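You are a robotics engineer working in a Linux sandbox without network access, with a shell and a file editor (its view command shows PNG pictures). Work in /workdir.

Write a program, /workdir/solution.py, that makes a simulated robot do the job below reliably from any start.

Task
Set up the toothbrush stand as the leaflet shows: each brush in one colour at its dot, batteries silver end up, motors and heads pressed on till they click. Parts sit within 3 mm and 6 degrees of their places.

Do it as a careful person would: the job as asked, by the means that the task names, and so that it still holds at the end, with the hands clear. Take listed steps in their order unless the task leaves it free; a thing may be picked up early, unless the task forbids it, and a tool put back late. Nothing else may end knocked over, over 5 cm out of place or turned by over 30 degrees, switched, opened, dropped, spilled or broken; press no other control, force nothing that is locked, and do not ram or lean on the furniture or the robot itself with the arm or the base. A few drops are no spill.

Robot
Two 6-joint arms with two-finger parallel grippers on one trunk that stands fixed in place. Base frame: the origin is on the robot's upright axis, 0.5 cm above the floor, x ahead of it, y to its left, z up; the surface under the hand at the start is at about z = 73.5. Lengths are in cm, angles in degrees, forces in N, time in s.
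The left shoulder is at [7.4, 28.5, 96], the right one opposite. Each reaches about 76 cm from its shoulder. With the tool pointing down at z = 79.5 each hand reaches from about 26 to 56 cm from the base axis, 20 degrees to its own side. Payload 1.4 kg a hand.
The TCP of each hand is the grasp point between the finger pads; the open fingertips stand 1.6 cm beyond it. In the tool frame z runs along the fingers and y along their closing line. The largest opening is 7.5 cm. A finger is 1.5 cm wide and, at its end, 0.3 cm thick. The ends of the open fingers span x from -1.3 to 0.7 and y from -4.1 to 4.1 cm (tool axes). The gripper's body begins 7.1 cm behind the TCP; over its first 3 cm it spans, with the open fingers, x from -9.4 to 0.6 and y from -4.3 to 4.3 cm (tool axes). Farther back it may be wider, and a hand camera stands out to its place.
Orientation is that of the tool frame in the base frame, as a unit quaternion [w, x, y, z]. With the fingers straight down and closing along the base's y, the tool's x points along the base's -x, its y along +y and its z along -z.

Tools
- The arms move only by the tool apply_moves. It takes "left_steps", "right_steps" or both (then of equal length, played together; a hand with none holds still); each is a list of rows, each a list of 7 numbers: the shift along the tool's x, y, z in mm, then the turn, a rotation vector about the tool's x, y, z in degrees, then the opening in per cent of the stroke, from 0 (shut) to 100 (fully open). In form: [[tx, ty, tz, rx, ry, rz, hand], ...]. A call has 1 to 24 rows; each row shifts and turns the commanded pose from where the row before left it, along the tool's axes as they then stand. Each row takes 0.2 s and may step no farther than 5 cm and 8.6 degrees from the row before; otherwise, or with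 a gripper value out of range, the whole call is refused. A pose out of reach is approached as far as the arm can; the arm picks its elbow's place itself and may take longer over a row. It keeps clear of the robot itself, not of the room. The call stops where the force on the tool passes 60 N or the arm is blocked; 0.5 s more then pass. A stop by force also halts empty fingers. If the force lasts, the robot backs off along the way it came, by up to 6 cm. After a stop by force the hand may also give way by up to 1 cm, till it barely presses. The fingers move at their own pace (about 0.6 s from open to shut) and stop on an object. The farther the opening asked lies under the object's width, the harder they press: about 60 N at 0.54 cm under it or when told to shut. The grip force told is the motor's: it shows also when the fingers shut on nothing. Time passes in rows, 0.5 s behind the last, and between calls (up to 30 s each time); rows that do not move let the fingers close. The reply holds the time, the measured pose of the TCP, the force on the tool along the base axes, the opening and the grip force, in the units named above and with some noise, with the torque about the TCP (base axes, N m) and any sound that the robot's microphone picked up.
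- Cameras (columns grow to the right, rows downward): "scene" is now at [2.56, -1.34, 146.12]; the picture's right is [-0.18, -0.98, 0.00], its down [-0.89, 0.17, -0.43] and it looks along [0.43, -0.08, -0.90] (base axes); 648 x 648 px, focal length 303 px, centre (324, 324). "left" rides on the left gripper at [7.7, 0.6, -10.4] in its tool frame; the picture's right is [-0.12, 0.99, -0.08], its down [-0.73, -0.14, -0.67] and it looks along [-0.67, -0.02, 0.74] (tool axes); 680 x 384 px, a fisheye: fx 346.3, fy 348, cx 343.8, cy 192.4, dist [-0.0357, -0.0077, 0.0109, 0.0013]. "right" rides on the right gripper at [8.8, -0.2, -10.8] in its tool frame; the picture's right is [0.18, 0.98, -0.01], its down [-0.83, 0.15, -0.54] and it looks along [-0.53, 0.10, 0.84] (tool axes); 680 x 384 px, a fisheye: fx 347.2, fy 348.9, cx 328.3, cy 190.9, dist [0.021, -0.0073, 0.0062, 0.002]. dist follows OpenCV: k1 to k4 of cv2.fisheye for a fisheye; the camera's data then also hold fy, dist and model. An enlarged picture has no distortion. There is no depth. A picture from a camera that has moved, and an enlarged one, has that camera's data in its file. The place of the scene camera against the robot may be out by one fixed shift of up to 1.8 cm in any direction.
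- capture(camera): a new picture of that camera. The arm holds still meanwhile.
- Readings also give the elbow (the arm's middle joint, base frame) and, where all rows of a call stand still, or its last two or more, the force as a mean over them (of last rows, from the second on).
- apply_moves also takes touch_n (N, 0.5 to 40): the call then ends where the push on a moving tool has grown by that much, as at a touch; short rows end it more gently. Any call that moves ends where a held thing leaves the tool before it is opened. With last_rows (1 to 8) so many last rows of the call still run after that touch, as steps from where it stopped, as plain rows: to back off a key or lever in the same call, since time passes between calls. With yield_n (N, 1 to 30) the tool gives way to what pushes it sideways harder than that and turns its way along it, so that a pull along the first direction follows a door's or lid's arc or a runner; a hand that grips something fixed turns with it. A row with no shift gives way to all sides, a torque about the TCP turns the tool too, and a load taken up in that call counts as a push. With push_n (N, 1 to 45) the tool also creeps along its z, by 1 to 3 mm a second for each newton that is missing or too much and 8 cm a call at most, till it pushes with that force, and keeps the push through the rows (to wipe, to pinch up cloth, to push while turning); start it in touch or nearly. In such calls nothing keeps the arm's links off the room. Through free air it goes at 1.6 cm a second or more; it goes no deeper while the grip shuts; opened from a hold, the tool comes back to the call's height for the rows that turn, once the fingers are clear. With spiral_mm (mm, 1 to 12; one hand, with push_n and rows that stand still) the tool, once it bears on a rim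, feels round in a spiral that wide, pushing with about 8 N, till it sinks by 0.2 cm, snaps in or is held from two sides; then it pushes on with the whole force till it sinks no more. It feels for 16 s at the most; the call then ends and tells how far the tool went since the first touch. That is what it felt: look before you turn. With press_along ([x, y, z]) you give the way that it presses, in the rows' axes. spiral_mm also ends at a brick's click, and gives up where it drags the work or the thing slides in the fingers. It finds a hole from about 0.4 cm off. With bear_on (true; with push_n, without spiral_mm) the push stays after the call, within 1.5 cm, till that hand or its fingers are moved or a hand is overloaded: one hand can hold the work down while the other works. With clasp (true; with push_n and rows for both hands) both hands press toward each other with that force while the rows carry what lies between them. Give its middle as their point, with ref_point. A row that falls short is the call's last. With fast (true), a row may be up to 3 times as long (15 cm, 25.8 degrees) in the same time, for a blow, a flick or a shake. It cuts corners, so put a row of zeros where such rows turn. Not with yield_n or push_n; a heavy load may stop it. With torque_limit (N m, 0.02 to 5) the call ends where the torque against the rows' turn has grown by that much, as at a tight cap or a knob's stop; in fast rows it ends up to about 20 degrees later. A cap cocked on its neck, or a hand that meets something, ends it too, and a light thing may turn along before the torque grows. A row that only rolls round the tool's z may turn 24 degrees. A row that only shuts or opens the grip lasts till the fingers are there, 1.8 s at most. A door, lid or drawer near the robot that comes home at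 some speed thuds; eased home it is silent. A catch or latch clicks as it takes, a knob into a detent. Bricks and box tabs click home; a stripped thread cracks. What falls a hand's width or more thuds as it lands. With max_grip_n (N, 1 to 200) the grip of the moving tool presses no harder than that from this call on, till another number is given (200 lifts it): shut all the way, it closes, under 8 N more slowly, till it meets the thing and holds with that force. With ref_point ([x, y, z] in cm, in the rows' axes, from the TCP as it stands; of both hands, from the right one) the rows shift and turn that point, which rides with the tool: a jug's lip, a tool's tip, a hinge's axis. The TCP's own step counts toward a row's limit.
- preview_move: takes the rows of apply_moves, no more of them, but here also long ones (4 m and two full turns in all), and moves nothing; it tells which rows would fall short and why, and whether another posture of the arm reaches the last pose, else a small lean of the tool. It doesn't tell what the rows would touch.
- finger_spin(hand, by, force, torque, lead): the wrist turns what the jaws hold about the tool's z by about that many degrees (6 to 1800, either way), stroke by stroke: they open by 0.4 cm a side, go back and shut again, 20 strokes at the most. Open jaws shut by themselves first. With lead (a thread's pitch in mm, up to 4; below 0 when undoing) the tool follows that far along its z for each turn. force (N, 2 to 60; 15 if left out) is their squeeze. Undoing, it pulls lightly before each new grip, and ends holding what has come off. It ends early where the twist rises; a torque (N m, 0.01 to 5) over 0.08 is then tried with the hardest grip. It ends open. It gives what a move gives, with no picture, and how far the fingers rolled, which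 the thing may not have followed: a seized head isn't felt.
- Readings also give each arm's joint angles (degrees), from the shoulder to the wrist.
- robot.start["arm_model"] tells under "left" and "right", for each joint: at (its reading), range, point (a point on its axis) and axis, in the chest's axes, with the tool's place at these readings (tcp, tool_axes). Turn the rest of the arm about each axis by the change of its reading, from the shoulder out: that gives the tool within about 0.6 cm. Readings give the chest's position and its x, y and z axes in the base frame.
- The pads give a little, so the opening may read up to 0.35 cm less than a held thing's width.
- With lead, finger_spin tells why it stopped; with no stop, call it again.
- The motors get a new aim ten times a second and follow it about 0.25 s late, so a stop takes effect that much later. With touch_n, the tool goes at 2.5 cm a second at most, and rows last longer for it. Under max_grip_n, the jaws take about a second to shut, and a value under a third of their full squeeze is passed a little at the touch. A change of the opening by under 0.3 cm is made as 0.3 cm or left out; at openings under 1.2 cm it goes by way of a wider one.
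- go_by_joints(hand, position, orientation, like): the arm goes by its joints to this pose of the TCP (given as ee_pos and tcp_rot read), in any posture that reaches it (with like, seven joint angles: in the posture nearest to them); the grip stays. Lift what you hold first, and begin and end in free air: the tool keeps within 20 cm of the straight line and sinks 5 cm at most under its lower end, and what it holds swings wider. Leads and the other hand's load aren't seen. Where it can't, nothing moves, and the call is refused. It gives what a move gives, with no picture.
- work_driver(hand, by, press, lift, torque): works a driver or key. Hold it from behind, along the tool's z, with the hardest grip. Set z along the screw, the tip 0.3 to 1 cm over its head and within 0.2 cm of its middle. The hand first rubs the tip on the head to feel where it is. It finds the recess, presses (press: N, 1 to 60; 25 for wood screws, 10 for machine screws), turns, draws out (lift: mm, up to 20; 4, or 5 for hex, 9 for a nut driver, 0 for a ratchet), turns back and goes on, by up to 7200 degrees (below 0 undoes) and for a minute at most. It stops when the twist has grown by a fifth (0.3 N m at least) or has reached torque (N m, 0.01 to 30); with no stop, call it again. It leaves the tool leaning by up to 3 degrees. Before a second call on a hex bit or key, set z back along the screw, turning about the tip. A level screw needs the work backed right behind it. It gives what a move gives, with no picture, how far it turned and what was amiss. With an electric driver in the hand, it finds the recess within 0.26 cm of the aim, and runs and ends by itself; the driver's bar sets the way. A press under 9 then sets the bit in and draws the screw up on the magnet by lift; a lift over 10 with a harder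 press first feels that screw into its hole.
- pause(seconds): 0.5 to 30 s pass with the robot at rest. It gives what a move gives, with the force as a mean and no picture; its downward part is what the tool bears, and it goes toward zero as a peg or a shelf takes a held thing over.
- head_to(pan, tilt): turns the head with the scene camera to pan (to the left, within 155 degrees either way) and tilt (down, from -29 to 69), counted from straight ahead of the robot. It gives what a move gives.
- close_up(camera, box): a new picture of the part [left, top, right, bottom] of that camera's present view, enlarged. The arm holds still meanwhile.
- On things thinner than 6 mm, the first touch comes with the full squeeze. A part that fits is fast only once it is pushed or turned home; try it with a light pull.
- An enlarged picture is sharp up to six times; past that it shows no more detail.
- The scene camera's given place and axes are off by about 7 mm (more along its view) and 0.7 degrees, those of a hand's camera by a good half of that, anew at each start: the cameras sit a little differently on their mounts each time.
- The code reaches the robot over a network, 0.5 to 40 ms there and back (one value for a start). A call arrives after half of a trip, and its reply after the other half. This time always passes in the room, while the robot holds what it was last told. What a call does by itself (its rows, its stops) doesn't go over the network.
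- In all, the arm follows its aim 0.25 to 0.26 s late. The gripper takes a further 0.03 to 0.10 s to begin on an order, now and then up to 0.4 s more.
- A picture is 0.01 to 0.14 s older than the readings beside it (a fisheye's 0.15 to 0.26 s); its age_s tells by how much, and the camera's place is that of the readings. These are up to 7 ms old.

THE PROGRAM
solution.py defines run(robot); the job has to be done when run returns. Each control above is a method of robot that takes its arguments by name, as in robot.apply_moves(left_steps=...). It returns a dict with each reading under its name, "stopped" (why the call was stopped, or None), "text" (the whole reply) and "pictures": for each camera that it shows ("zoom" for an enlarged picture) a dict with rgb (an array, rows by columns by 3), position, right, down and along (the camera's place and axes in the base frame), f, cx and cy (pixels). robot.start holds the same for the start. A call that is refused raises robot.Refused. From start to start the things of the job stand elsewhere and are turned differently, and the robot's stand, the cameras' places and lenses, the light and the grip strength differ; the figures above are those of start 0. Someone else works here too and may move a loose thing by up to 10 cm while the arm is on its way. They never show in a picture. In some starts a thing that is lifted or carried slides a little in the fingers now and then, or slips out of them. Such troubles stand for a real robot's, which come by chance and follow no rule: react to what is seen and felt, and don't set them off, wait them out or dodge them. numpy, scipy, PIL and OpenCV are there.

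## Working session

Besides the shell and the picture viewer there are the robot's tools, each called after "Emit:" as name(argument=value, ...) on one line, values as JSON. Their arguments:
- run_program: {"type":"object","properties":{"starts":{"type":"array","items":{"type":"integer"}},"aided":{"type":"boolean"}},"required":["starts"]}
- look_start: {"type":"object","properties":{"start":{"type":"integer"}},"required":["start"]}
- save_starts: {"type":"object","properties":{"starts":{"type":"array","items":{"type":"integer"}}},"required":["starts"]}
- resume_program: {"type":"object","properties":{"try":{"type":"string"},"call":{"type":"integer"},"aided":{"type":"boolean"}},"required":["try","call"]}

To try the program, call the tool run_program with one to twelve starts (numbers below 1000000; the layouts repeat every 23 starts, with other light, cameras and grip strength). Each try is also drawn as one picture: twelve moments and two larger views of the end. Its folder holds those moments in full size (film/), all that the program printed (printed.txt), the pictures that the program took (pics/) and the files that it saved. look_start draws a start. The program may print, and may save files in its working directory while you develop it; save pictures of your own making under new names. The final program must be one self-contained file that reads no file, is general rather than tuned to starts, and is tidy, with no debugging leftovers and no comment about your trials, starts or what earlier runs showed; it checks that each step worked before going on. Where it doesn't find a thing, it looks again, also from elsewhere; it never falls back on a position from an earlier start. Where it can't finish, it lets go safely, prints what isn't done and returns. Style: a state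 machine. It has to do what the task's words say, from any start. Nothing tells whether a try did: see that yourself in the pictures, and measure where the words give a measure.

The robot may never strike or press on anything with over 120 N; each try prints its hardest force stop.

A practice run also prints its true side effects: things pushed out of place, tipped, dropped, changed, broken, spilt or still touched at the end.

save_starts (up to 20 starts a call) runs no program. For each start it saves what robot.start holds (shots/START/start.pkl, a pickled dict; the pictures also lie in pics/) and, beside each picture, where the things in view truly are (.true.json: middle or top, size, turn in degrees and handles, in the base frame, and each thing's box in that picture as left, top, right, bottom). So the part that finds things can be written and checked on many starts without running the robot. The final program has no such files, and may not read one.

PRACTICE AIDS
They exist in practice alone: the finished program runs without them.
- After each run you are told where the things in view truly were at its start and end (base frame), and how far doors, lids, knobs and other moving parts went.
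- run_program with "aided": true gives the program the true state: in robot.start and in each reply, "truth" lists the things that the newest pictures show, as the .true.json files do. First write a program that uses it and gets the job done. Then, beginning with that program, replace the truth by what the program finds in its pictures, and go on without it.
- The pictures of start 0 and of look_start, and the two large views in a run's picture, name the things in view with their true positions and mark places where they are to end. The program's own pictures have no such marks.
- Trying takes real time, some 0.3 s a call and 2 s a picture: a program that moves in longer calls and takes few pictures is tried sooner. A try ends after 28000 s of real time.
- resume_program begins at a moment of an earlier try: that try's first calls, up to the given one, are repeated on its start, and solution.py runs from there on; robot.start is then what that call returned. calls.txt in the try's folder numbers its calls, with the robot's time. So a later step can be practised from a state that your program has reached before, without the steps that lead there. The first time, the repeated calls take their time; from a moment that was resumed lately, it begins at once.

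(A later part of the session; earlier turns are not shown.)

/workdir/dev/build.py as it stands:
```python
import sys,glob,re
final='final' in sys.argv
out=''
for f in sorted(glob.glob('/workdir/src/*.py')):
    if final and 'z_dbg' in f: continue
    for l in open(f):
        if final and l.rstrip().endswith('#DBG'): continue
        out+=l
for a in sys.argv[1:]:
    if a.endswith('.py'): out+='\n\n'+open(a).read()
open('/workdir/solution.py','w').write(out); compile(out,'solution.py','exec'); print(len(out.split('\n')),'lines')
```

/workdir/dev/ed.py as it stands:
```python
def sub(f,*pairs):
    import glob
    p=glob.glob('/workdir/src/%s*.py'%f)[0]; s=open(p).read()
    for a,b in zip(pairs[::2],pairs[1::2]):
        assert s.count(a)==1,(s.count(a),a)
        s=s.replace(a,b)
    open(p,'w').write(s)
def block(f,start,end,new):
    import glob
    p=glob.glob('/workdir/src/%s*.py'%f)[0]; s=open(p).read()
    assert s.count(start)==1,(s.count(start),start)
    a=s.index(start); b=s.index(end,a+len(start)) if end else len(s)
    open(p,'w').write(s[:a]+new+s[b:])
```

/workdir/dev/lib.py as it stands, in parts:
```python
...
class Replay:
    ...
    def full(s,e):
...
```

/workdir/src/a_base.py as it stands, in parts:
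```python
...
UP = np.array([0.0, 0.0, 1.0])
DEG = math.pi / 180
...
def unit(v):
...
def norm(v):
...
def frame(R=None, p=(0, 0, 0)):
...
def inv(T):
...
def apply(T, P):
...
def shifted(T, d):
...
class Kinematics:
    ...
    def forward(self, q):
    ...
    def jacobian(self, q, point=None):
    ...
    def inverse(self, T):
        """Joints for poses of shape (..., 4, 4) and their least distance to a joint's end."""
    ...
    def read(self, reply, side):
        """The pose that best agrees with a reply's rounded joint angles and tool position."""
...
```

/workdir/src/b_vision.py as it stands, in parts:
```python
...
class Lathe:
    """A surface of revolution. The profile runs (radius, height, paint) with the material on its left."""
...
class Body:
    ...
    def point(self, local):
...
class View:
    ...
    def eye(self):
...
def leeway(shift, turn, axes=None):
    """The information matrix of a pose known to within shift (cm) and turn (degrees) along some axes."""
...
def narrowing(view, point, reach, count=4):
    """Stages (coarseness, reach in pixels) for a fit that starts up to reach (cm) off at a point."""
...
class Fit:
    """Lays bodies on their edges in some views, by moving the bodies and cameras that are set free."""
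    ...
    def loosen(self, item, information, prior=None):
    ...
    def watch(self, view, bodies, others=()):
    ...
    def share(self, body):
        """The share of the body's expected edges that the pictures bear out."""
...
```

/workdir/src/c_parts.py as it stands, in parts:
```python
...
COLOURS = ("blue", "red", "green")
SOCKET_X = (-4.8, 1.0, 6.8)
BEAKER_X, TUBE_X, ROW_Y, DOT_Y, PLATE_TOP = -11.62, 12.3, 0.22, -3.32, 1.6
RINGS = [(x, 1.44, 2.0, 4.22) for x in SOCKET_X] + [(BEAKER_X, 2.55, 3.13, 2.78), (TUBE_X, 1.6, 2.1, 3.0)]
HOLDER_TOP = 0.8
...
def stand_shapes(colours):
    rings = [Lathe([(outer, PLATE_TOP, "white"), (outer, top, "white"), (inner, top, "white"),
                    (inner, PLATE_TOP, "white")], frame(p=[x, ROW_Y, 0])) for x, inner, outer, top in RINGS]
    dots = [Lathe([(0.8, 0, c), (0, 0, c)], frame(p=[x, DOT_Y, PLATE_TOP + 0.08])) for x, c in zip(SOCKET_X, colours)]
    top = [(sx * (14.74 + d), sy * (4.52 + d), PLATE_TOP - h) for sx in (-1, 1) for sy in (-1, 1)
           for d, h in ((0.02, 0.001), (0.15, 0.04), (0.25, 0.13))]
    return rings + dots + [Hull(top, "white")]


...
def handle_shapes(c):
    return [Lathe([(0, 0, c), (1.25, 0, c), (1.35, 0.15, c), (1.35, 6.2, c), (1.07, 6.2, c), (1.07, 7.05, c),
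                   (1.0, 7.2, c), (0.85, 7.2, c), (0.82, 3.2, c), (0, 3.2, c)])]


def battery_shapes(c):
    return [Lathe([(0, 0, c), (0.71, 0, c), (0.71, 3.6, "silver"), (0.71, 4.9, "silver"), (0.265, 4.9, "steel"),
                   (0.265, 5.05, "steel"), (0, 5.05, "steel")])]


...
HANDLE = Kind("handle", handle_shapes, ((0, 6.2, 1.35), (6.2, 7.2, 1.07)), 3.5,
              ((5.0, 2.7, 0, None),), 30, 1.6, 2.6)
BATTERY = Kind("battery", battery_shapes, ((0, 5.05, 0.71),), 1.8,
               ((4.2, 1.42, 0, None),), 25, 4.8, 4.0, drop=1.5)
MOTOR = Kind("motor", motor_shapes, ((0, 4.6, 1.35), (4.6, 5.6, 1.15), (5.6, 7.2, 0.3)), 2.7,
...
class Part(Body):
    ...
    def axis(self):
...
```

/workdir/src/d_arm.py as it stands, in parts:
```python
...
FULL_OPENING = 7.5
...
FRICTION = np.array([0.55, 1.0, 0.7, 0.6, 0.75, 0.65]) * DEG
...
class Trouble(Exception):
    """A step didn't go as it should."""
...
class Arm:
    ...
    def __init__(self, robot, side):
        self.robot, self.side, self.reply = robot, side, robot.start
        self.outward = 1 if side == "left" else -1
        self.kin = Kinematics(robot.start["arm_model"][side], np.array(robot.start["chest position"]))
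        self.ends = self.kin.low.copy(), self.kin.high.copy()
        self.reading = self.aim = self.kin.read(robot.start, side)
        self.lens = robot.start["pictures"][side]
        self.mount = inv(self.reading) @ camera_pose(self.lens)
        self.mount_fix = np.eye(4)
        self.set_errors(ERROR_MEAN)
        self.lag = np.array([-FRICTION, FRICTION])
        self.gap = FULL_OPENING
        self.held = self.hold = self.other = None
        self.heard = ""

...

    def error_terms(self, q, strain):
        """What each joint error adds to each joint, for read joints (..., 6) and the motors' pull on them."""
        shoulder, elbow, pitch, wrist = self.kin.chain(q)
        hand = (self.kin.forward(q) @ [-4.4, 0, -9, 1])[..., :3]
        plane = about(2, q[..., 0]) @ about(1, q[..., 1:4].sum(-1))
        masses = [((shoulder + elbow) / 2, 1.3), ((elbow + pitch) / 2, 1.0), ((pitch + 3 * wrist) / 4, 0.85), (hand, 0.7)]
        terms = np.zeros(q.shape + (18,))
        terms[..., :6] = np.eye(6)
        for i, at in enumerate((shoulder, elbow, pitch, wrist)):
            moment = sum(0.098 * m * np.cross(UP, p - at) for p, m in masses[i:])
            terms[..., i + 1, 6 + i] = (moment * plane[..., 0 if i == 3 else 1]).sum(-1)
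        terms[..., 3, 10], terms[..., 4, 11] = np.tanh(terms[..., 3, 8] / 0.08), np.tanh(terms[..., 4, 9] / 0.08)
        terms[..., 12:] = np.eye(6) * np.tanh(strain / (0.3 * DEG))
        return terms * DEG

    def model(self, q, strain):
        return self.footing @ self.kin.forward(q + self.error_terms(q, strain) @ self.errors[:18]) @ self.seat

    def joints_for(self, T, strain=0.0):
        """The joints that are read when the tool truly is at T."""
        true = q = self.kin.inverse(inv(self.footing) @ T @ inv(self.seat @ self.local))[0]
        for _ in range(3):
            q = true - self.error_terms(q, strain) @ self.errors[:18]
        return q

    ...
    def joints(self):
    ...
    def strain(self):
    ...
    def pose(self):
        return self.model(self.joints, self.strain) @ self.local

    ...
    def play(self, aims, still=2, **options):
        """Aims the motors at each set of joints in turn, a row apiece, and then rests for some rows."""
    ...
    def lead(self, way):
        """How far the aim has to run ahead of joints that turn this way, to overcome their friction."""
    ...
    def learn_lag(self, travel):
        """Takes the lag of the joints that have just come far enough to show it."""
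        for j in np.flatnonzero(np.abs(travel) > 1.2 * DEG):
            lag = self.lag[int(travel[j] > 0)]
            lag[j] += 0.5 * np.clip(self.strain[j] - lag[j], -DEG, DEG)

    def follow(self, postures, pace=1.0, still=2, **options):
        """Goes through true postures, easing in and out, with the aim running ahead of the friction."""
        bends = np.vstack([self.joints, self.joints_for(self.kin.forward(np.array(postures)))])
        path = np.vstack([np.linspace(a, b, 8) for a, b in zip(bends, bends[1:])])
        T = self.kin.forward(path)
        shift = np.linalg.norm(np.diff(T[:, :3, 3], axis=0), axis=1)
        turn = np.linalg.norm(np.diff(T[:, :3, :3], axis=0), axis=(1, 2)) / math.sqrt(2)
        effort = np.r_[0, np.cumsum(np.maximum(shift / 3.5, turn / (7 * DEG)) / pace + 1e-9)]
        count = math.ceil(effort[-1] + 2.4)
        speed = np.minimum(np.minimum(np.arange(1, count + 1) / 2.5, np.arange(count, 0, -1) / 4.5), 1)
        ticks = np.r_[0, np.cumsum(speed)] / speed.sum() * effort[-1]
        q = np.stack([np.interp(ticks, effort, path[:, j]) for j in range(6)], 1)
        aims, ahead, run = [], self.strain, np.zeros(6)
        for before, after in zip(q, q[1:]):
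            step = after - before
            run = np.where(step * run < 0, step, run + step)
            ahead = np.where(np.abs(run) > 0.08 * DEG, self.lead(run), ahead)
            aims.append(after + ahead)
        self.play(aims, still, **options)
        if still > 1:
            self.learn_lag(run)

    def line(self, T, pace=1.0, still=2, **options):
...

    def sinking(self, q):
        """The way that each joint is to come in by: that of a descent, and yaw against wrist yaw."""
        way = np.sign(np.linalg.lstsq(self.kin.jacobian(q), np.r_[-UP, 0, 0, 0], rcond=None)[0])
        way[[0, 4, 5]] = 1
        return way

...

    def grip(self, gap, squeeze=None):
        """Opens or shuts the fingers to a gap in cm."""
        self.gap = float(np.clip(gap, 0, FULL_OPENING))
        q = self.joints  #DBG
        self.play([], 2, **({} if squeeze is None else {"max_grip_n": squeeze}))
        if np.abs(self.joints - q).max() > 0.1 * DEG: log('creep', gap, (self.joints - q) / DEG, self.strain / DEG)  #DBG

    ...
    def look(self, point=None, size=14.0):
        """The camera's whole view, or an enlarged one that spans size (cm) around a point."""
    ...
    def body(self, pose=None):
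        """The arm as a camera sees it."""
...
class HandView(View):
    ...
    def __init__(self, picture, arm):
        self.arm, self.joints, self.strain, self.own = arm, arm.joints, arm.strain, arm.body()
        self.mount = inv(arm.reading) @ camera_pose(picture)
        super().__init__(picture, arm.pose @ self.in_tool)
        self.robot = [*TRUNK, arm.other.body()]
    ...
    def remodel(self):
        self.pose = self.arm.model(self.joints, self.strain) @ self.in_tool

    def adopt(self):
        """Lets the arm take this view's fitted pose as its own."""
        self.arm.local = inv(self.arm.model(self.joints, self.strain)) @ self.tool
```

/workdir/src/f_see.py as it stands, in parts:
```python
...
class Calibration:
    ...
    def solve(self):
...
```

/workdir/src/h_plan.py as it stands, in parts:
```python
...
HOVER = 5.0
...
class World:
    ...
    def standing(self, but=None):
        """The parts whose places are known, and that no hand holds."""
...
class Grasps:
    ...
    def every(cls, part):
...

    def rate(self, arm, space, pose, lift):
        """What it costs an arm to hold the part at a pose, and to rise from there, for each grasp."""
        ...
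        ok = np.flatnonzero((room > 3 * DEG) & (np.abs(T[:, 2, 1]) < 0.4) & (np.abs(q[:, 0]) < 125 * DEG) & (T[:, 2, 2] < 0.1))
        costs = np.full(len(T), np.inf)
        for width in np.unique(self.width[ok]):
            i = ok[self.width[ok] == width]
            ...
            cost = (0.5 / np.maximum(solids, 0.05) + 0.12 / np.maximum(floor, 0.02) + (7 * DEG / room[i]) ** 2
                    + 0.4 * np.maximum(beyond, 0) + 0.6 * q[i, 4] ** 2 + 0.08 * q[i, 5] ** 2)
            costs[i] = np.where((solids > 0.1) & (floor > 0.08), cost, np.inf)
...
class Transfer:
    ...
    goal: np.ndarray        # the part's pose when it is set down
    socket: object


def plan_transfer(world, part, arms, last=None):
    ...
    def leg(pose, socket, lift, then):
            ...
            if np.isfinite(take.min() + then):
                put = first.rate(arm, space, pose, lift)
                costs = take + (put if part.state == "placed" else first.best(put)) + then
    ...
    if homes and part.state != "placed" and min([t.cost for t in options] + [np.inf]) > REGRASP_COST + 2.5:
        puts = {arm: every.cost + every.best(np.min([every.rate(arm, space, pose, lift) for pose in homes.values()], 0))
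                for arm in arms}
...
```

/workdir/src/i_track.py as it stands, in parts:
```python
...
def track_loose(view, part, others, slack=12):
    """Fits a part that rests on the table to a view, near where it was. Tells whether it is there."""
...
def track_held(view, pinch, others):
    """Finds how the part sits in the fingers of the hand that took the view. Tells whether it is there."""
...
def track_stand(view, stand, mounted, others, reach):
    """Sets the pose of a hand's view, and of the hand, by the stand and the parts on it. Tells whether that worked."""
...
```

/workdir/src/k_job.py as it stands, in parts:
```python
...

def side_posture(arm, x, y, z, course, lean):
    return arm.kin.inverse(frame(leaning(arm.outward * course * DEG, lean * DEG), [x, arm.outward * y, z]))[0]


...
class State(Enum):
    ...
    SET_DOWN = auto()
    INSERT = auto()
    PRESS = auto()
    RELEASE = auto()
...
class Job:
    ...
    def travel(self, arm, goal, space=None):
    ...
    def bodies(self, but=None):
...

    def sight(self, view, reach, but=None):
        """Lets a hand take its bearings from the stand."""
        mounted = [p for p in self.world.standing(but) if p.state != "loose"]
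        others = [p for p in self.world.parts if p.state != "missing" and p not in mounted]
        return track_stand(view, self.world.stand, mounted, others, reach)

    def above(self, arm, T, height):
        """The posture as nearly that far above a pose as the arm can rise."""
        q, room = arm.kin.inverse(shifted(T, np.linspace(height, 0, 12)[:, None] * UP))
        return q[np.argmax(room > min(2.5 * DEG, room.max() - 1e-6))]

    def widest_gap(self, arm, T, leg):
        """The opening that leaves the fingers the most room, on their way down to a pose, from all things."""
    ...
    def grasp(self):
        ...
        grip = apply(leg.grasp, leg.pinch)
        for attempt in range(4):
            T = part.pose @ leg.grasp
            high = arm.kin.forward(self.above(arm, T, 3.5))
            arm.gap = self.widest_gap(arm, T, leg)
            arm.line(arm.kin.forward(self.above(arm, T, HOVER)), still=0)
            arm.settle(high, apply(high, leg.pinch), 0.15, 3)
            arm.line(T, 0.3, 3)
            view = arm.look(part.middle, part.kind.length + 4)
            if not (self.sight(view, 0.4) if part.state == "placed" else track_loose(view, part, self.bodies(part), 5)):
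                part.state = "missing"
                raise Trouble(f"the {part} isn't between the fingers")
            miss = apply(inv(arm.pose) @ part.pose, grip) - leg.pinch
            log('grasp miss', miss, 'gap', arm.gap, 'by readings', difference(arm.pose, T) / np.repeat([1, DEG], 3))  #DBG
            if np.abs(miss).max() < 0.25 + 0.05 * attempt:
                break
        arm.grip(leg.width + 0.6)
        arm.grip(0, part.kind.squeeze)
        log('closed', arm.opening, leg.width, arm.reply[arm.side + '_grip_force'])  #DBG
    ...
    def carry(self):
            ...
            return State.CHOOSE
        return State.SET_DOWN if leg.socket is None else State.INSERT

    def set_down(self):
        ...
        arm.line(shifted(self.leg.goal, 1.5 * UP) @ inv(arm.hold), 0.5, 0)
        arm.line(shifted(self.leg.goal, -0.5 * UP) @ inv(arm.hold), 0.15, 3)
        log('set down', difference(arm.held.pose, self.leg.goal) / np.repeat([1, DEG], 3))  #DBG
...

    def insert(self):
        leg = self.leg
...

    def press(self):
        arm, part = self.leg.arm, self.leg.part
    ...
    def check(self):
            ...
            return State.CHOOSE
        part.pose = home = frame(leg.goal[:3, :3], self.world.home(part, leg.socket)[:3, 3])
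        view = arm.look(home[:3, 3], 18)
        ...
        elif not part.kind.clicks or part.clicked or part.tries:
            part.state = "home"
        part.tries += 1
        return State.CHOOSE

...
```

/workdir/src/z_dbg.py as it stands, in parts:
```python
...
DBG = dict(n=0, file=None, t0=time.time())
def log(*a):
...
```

```bash
cd /workdir && python3 - <<'EOF'
exec(open('/workdir/dev/ed.py').read())
sub('c','''SOCKET_X = (-4.8, 1.0, 6.8)
BEAKER_X, TUBE_X, ROW_Y, DOT_Y, PLATE_TOP = -11.62, 12.3, 0.22, -3.32, 1.6
RINGS = [(x, 1.44, 2.0, 4.22) for x in SOCKET_X] + [(BEAKER_X, 2.55, 3.13, 2.78), (TUBE_X, 1.6, 2.1, 3.0)]''',
'''SOCKET_X = (-4.74, 0.987, 6.714)
BEAKER_X, TUBE_X, ROW_Y, DOT_Y, PLATE_TOP = -11.475, 12.146, 0.217, -3.278, 1.6
RINGS = [(x, 1.422, 1.975, 4.19) for x in SOCKET_X] + [(BEAKER_X, 2.518, 3.09, 2.765), (TUBE_X, 1.58, 2.074, 2.98)]''',
'(14.74 + d), sy * (4.52 + d)','(14.555 + d), sy * (4.463 + d)',
'''    return [Lathe([(0, 0, c), (1.25, 0, c), (1.35, 0.15, c), (1.35, 6.2, c), (1.07, 6.2, c), (1.07, 7.05, c),
                   (1.0, 7.2, c), (0.85, 7.2, c), (0.82, 3.2, c), (0, 3.2, c)])]''',
'''    return [Lathe([(0, 0, c), (1.25, 0, c), (1.36, 0.15, c), (1.36, 6.192, c), (1.07, 6.192, c), (1.07, 7.078, c),
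                   (0.987, 7.2, c), (0.85, 7.2, c), (0.77, 3.2, c), (0, 3.2, c)])]''',
'''    return [Lathe([(0, 0, c), (0.71, 0, c), (0.71, 3.6, "silver"), (0.71, 4.9, "silver"), (0.265, 4.9, "steel"),
                   (0.265, 5.05, "steel"), (0, 5.05, "steel")])]''',
'''    return [Lathe([(0, 0, c), (0.68, 0, c), (0.724, 0.04, c), (0.724, 3.623, "silver"), (0.71, 4.917, "silver"),
                   (0.678, 4.957, "steel"), (0.28, 4.957, "silver"), (0.28, 5.02, "silver"), (0.254, 5.05, "steel"),
                   (0, 5.05, "steel")])]''',
'((4.2, 1.42, 0, None),)','((4.2, 1.44, 0, None),)')
sub('d','''        self.gap = FULL_OPENING
''','''        self.breakaway = np.full((2, 6), 1.2 * DEG)
        self.slack = np.zeros(6)
        self.gap = FULL_OPENING
''','''    def error_terms(self, q, strain):
        """What each joint error adds to each joint, for read joints (..., 6) and the motors' pull on them."""''',
'''    def error_terms(self, q, slack):
        """What each joint error adds to each joint, for read joints (..., 6) and the way that they last turned."""''',
'np.eye(6) * np.tanh(strain / (0.3 * DEG))','np.eye(6) * slack',
'''    def model(self, q, strain):
        return self.footing @ self.kin.forward(q + self.error_terms(q, strain) @ self.errors[:18]) @ self.seat

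    def joints_for(self, T, strain=0.0):''','''    def model(self, q, slack):
        return self.footing @ self.kin.forward(q + self.error_terms(q, slack) @ self.errors[:18]) @ self.seat

    def joints_for(self, T):''','q = true - self.error_terms(q, strain) @','q = true - self.error_terms(q, self.slack) @',
'return self.model(self.joints, self.strain) @ self.local','return self.model(self.joints, self.slack) @ self.local',
'self.arm, self.joints, self.strain, self.own = arm, arm.joints, arm.strain, arm.body()','self.arm, self.joints, self.slack, self.own = arm, arm.joints, arm.slack, arm.body()',
'self.pose = self.arm.model(self.joints, self.strain)','self.pose = self.arm.model(self.joints, self.slack)',
'inv(self.arm.model(self.joints, self.strain))','inv(self.arm.model(self.joints, self.slack))',
'''            lag[j] += 0.5 * np.clip(self.strain[j] - lag[j], -DEG, DEG)
''','''            lag[j] += 0.4 * (np.clip(self.strain[j], *sorted(np.sign(travel[j]) * FRICTION[j] * np.array([-0.3, 2.2]))) - lag[j])
''',
'''        self.play(aims, still, **options)
        if still > 1:
            self.learn_lag(run)
''','''        self.slack = np.where(np.abs(run) > 0.3 * DEG, np.sign(run), self.slack)
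        self.play(aims, still, **options)
        if still > 2:
            self.learn_lag(run)
''')
block('d','    def sinking(self, q):','    def grip(self','''    def pulse(self, steps):
        """Turns joints by small steps. A joint that is eased along sticks and jumps; a short pulse moves it finely."""
        start, ways = self.joints, ((steps > 0).astype(int), range(6))
        rest = start + self.lag.mean(0)
        kick = np.sign(steps) * (self.breakaway[ways] + np.minimum(np.abs(steps), 0.6 * DEG))
        self.play([rest + steps + kick, rest + steps], 0)
        got = self.joints - start
        short = np.clip(np.sign(steps) * (steps - got), -0.3 * DEG, 0.3 * DEG)
        self.breakaway[ways] = np.clip(self.breakaway[ways] + 0.8 * short, 0.3 * DEG, 2.8 * DEG)
        self.slack = np.where(np.abs(got) > 0.15 * DEG, np.sign(got), self.slack)

    def landing(self, point, target):
        """For a point of the tool that a turn of the shoulder takes to the target's height: that turn,
        by how much the point then misses the target, and how each joint moves its landing place."""
        at = apply(self.pose, point)
        J = self.kin.jacobian(self.posture, at)[:3]
        turn = (target[2] - at[2]) / J[2, 1]
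        return turn, (at + turn * J[:, 1] - target)[:2], J[:2] - np.outer(J[:2, 1], J[2] / J[2, 1])

    def poise(self, point, target, within):
        """Trims the arm until the shoulder alone would take a point of the tool onto the target."""
        for attempt in range(8):
            _, miss, effect = self.landing(point, target)
            if norm(miss) < within and (attempt or np.abs(self.strain - self.lag.mean(0)).max() < 0.5 * DEG):
                break
            used, steps = [3 if norm(effect[:, 3]) > 8 else 2, 4], np.zeros(6)
            steps[used] = np.clip(np.linalg.lstsq(effect[:, used], -miss, rcond=0.05)[0], -1.2 * DEG, 1.2 * DEG)
            self.pulse(steps * (np.abs(steps) * np.linalg.norm(effect, axis=0) > 0.5 * within))
        log('poise', attempt, used if attempt else '', self.landing(point, target)[1], apply(self.pose, point)[2] - target[2], 'fold', (self.joints[2] - self.kin.bend) / DEG)  #DBG

    def dip(self, point, target):
        """Takes a point of the tool to the target's height by the shoulder alone, which makes for a true arc."""
        turn, shoulder = self.landing(point, target)[0], np.eye(6)[1]
        rest = self.joints + np.where(shoulder, self.lead(turn), self.lag.mean(0))
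        self.slack = np.where(shoulder, np.sign(turn), self.slack)
        self.play([rest + s * turn * shoulder for s in np.linspace(0, 1, 2 + int(abs(turn) / (0.5 * DEG)))], 1)

''')
s=open('/workdir/src/f_see.py').read().replace('strain','slack'); open('/workdir/src/f_see.py','w').write(s)
sub('h','def rate(self, arm, space, pose, lift):','def rate(self, arm, space, pose, lift, fine=False):',
'''        costs = np.full(len(T), np.inf)
''','''        costs, stretch = np.full(len(T), np.inf), (36 if fine else 24) * DEG / np.maximum(q[:, 2] - arm.kin.bend, DEG)
''','+ 0.08 * q[i, 5] ** 2)','+ 0.08 * q[i, 5] ** 2 + stretch[i] ** 3)',
'put = first.rate(arm, space, pose, lift)','put = first.rate(arm, space, pose, lift, socket is not None and part.state != "placed")',
'[every.rate(arm, space, pose, lift) for','[every.rate(arm, space, pose, lift, True) for')
s=open('/workdir/src/i_track.py').read()+'''

def track_column(view, column, others):
    """Shifts the parts on one socket, which have some play in it, to where a view shows them."""
    given = view.pose
    fit = Fit().loosen(view, leeway([0.1, 0.1, 1e-3], 1e-3)).watch(view, column, [*view.screens, *others])
    fit.solve(narrowing(view, column[-1].middle, 0.15, 3))
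    log('column', given[:2, 3] - view.eye[:2], *[fit.share(p) for p in column])  #DBG
    for part in column:
        part.pose = shifted(part.pose, given[:3, 3] - view.eye)
    view.pose = given
'''
open('/workdir/src/i_track.py','w').write(s)
block('k','    def sight(self','    def above(','''    def sight(self, view, reach, but=None):
        """Lets a hand take its bearings from the stand, and from the parts on the socket that it works at."""
        mounted = [p for p in self.world.standing(but) if p.state != "loose"]
        others = [p for p in self.world.parts if p.state != "missing"]
        if not track_stand(view, self.world.stand, mounted, [p for p in others if p not in mounted], reach):
            return False
        column = [p for p in self.world.column(self.leg.socket) if p is not but]
        if column:
            track_column(view, column, [self.world.stand, *(p for p in others if p not in column)])
        return True

''')
block('k','''        for attempt in range(4):
            T = part.pose @ leg.grasp''','        arm.grip(leg.width + 0.6)','''        T = part.pose @ leg.grasp
        arm.gap = self.widest_gap(arm, T, leg)
        arm.follow([self.above(arm, T, h) for h in (HOVER, 3.5, 2, 0)], 0.35, 3)
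        for attempt in range(3):
            arm.poise(leg.pinch, apply(part.pose, grip), 0.12)
            if abs(apply(arm.pose, leg.pinch)[2] - apply(part.pose, grip)[2]) > 0.25:
                arm.dip(leg.pinch, apply(part.pose, grip))
            view = arm.look(part.middle, part.kind.length + 4)
            if not (self.sight(view, 0.4) if part.state == "placed" else track_loose(view, part, self.bodies(part), 5)):
                part.state = "missing"
                raise Trouble(f"the {part} isn't between the fingers")
            miss = apply(inv(arm.pose) @ part.pose, grip) - leg.pinch
            log('grasp miss', miss, 'gap', arm.gap)  #DBG
            if np.abs(miss).max() < 0.28 + 0.05 * attempt:
                break
''')
block('k','    def insert(self):','    def press(self','''    def home_pose(self):
        return frame(self.leg.goal[:3, :3], self.world.home(self.leg.part, self.leg.socket)[:3, 3])

    def watch_foot(self):
        """Looks at the held part and its place in one picture. Returns the view and the middle of the place's mouth."""
        arm, part = self.leg.arm, self.leg.part
        view = arm.look(part.point(0.3 * part.kind.length * UP), part.kind.length + 4)
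        self.sight(view, 0.3)
        if not track_held(view, self.leg.pinch, self.bodies()):
            raise Trouble(f"the {part} isn't in the fingers")
        return view, self.home_pose()[:3, 3] + part.scale * part.kind.entry * UP

    def align(self):
        leg = self.leg
        arm, part = leg.arm, leg.part
        entry = shifted(self.home_pose(), part.scale * part.kind.entry * UP)
        q = arm.kin.inverse(entry @ inv(arm.hold))[0]
        q[1] += 0.8 / arm.kin.jacobian(q, entry[:3, 3])[2, 1]
        arm.line(arm.kin.forward(q), 0.25, 3)
        away = unit((entry[:3, 3] - (arm.pose @ arm.mount)[:3, 3]) * [1, 1, 0])
        feel = np.dot(FEELING[leg.pecks % len(FEELING)], [away, np.cross(UP, away)])
        mouth = entry[:3, 3]
        for attempt in range(5):
            arm.poise(arm.hold[:3, 3], mouth + feel, 0.04)
            mouth = self.watch_foot()[1]
            miss = arm.landing(arm.hold[:3, 3], mouth + feel)[1]
            log('poised', miss, part.pose[2, 3] - mouth[2], 'tilt', part.axis[:2] / DEG)  #DBG
            if norm(miss) < 0.055 + 0.015 * attempt:
                break
        return State.INSERT

    def insert(self):
        leg = self.leg
        arm, part, kind, home = leg.arm, leg.part, leg.part.kind, self.home_pose()
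        mouth, arm.heard = home[:3, 3] + part.scale * kind.entry * UP, ""
        for depth in (0.7, 1.3):
            if part.pose[2, 3] > mouth[2] - 0.4:
                arm.dip(arm.hold[:3, 3], mouth - depth * UP)
                log('dipped', part.pose[:3, 3] - mouth, arm.strain / DEG)  #DBG
        if part.pose[2, 3] > mouth[2] - 0.4:
            view, mouth = self.watch_foot()
            log('on the rim', part.pose[:3, 3] - mouth)  #DBG
            if part.pose[2, 3] > mouth[2] - 0.35:
                leg.pecks += 1
                arm.dip(arm.hold[:3, 3], mouth + 1.8 * UP)
                if leg.pecks == len(FEELING):
                    raise Trouble(f"the {part} doesn't go in")
                return State.ALIGN
        arm.line(shifted(home, (part.scale * kind.drop or -0.4) * UP) @ inv(arm.hold), 0.15)
        log('sunk', part.pose[:3, 3] - home[:3, 3], 'tilt', part.axis[:2] / DEG, arm.strain / DEG, arm.force)  #DBG
        lever = arm.kin.jacobian(arm.posture, home[:3, 3])[2, 3:5]
        return State.PRESS if kind.clicks and norm(lever) < 9 else State.RELEASE

''')
sub('k','return State.SET_DOWN if leg.socket is None else State.INSERT','return State.SET_DOWN if leg.socket is None else State.ALIGN',
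'    INSERT = auto()\n','    ALIGN = auto()\n    INSERT = auto()\n',
'''

def side_posture(''','''
# Where a part that met the rim is tried next: so far away from the camera, and so far to the side.
FEELING = ((0, 0), (0.1, 0), (-0.1, 0), (0, 0), (0.22, 0), (-0.22, 0), (0.05, 0.1), (-0.05, -0.1))


def side_posture(''',
"shifted(self.leg.goal, -0.5 * UP) @ inv(arm.hold), 0.15, 3)","shifted(self.leg.goal, -0.5 * UP) @ inv(arm.hold), 0.15)",
"part.pose = home = frame(leg.goal[:3, :3], self.world.home(part, leg.socket)[:3, 3])","part.pose = home = self.home_pose()",
'''            part.state = "home"
''','''            part.state = "home"
            if part.kind is HANDLE: part.pose = home
''')
sub('h','''    socket: object
''','''    socket: object
    pecks: int = 0
''')
EOF
echo "" > dev/x.py; python3 dev/build.py dev/x.py
cat > dev/lg.sh <<'EOF'
#!/bin/bash
# lg.sh RUN FROM COUNT [exclude-regex]
sed -n "/$2/,\$p" /workdir/runs/$1/log.txt | grep -v "moved before\|${4:-^zzz}" | tr -s ' ' | sed 's/\[ /[/g; s/ \]/]/g; s/0\.\([0-9]\)/.\1/g; s/ real=.*//' | cut -c1-170 | head -$3
EOF
chmod +x dev/lg.sh; sed -i 's/s\/0\\.\\(\[0-9\]\\)\/.\\1\/g/s\/\\b0\\.\\([0-9]\\)\/.\\1\/g/' dev/lg.sh; cat dev/lg.sh | tail -1
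```

```text
2305 lines
sed -n "/$2/,\$p" /workdir/runs/$1/log.txt | grep -v "moved before\|${4:-^zzz}" | tr -s ' ' | sed 's/\[ /[/g; s/ \]/]/g; s/\b0\.\([0-9]\)/.\1/g; s/ real=.*//' | cut -c1-170 | head -$3
```

Emit:
run_program(starts=[6,10], aided=true)

```text
start 6: the program ran to its end; ended at 1646 s after 1469 calls; force stops 0; side effects: brushes green motor is still touched; picture: runs/017_start6/film.png
truly, at the start (base frame, cm): toothbrush stand middle [44.9, 0.6, 75.6], turned -89.0 degrees; blue brush handle middle [46.1, 38.4, 77.2], turned -179.0 degrees; battery middle [56.5, -9.5, 76.0], turned 152.0 degrees; red brush handle middle [31.0, 11.6, 77.2], turned 131.0 degrees; battery middle [33.7, -37.1, 76.0], turned 107.0 degrees; green brush handle middle [46.6, 18.9, 77.2], turned -134.0 degrees; battery middle [61.2, -15.6, 76.0], turned -111.0 degrees; yellow rinsing beaker middle [55.6, -0.2, 77.9], turned -4.0 degrees; teal toothpaste tube middle [45.0, -37.4, 79.4], turned -35.0 degrees; blue brush motor middle [60.2, 25.5, 74.8], turned -174.0 degrees; blue brush head middle [54.8, -29.5, 77.5], turned -99.0 degrees; red brush motor middle [45.0, 29.5, 74.8], turned -150.0 degrees; red brush head middle [54.5, -26.1, 77.5], turned -99.0 degrees; green brush motor middle [60.7, 37.0, 74.8], turned -102.0 degrees; green brush head middle [55.8, -32.2, 77.5], turned -95.0 degrees; spares holder middle [53.7, -29.8, 74.6], turned -84.0 degrees
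truly, at the end (base frame, cm): toothbrush stand middle [45.0, 0.6, 75.6], turned -89.0 degrees; blue brush handle middle [45.1, 5.2, 78.8], turned 153.0 degrees; red brush handle middle [45.2, -0.7, 78.8], turned 125.0 degrees; battery middle [45.1, 5.2, 81.2], turned 168.0 degrees; green brush handle middle [45.3, -6.6, 78.8], turned -126.0 degrees; yellow rinsing beaker middle [55.6, -0.2, 77.9], turned -4.0 degrees; teal toothpaste tube middle [45.0, -37.4, 79.4], turned -35.0 degrees; blue brush motor middle [60.4, 25.0, 74.8], turned 96.0 degrees; blue brush head middle [54.8, -29.5, 77.5], turned -99.0 degrees; red brush motor middle [45.2, -0.7, 85.2], turned -154.0 degrees; red brush head middle [54.5, -26.1, 77.5], turned -99.0 degrees; green brush motor middle [45.6, -6.9, 87.0], turned 155.0 degrees; green brush head middle [55.8, -32.2, 77.5], turned -95.0 degrees; spares holder middle [53.7, -29.8, 74.6], turned -84.0 degrees; toothbrush leaflet middle [75.8, -9.4, 86.4], turned -95.0 degrees
grasp: the blue motor isn't between the fingers
insert: the green motor doesn't go in
insert: the green motor doesn't go in
insert: the green motor doesn't go in
insert: the green motor doesn't go in
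insert: the green motor doesn't go in

start 10: the program ran to its end; ended at 84 s after 44 calls; force stops 0; side effects: none; picture: runs/017_start10/film.png
truly, at the start (base frame, cm): toothbrush stand middle [39.2, 10.1, 75.1], turned -85.0 degrees; blue brush handle middle [26.8, 37.9, 76.5], turned 23.0 degrees; battery middle [45.5, -30.7, 75.5], turned 51.0 degrees; red brush handle middle [54.4, 42.9, 76.5], turned -155.0 degrees; battery middle [42.9, -35.4, 75.5], turned 43.0 degrees; green brush handle middle [52.3, 3.8, 76.5], turned -76.0 degrees; battery middle [62.8, -25.2, 75.5], turned -41.0 degrees; yellow rinsing beaker middle [25.4, -3.3, 77.2], turned 4.0 degrees; teal toothpaste tube middle [33.9, -18.7, 78.6], turned -173.0 degrees; blue brush motor middle [37.5, 30.5, 74.4], turned -88.0 degrees; blue brush head middle [53.3, -16.3, 76.9], turned -109.0 degrees; red brush motor middle [51.3, 14.8, 74.4], turned 73.0 degrees; red brush head middle [51.9, -20.3, 76.9], turned -109.0 degrees; green brush motor middle [45.8, 44.2, 76.5], turned -102.0 degrees; green brush head middle [54.7, -12.2, 76.9], turned -109.0 degrees; toothbrush leaflet middle [71.0, 10.1, 87.5], turned -88.0 degrees
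truly, at the end (base frame, cm): toothbrush stand middle [39.2, 10.1, 75.1], turned -85.0 degrees; blue brush handle middle [26.8, 37.9, 76.5], turned 23.0 degrees; battery middle [45.5, -30.7, 75.5], turned 51.0 degrees; red brush handle middle [54.4, 42.9, 76.5], turned -155.0 degrees; battery middle [42.9, -35.4, 75.5], turned 43.0 degrees; green brush handle middle [52.3, 3.8, 76.5], turned -76.0 degrees; battery middle [62.8, -25.2, 75.5], turned -41.0 degrees; yellow rinsing beaker middle [25.4, -3.3, 77.2], turned 4.0 degrees; teal toothpaste tube middle [33.9, -18.7, 78.6], turned -173.0 degrees; blue brush motor middle [37.5, 30.5, 74.4], turned -88.0 degrees; blue brush head middle [53.3, -16.3, 76.9], turned -109.0 degrees; red brush motor middle [51.3, 14.8, 74.4], turned 73.0 degrees; red brush head middle [51.9, -20.3, 76.9], turned -109.0 degrees; green brush motor middle [45.8, 44.2, 76.5], turned -102.0 degrees; green brush head middle [54.7, -12.2, 76.9], turned -109.0 degrees; spares holder middle [50.8, -15.4, 74.2], turned -109.0 degrees
calibrate: no free way for the arm
 call last):
  File "solution.py", line 2299, in debug_run
    try: job.run()
         ~~~~~~~^^
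  File "solution.py", line 1873, in run
    self.state = getattr(self, self.state.name.lower())()
                 ~~~~~~~~~~~~~~~~~~~~~~~~~~~~~~~~~~~~~~^^
  File "solution.py", line 2164, in recover
    arm = self.leg.arm
          ^^^^^^^^^^^^
AttributeError: 'NoneType' object has no attribute 'arm'
```

```bash
cd /workdir && wc -l src/*.py && ls runs | tail -20 && ls dev
```

```text
   202 src/a_base.py
   436 src/b_vision.py
   173 src/c_parts.py
   290 src/d_arm.py
   119 src/e_space.py
   131 src/f_see.py
   189 src/g_find.py
   183 src/h_plan.py
    90 src/i_track.py
   370 src/k_job.py
   118 src/z_dbg.py
  2301 total
011_start1
011_start10
011_start11
011_start12
011_start13
011_start2
011_start3
011_start4
011_start5
011_start7
011_start8
012_start10
012_start6
013_start10
013_start6
014_start6
015_start6
016_start10
017_start10
017_start6
D.pkl
a.png
an2.py
an4.py
b_vision_old.txt
ba.py
build.py
cal6.pkl
common.py
e2.py
e3.py
e4.py
ed.py
explib.py
j0
j1
j10
j11
j12
j13
j2
j3
j4
j5
j7
j8
lay.png
layouts.py
lg.sh
lib.py
mont.py
t1.py
t10.py
t11.py
t12.py
t13.py
t14.py
t15.py
t16.py
t17.py
t18.py
t19.py
t2.py
t20.py
t21.py
t22.py
t23.py
t24.py
t25.py
t26.py
t27.py
t28.py
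t3.py
t30.py
t31.py
t32.py
t33.py
t4.py
t5.py
t6.py
t7.py
t8.py
t9.py
t_kin.py
x.py
```

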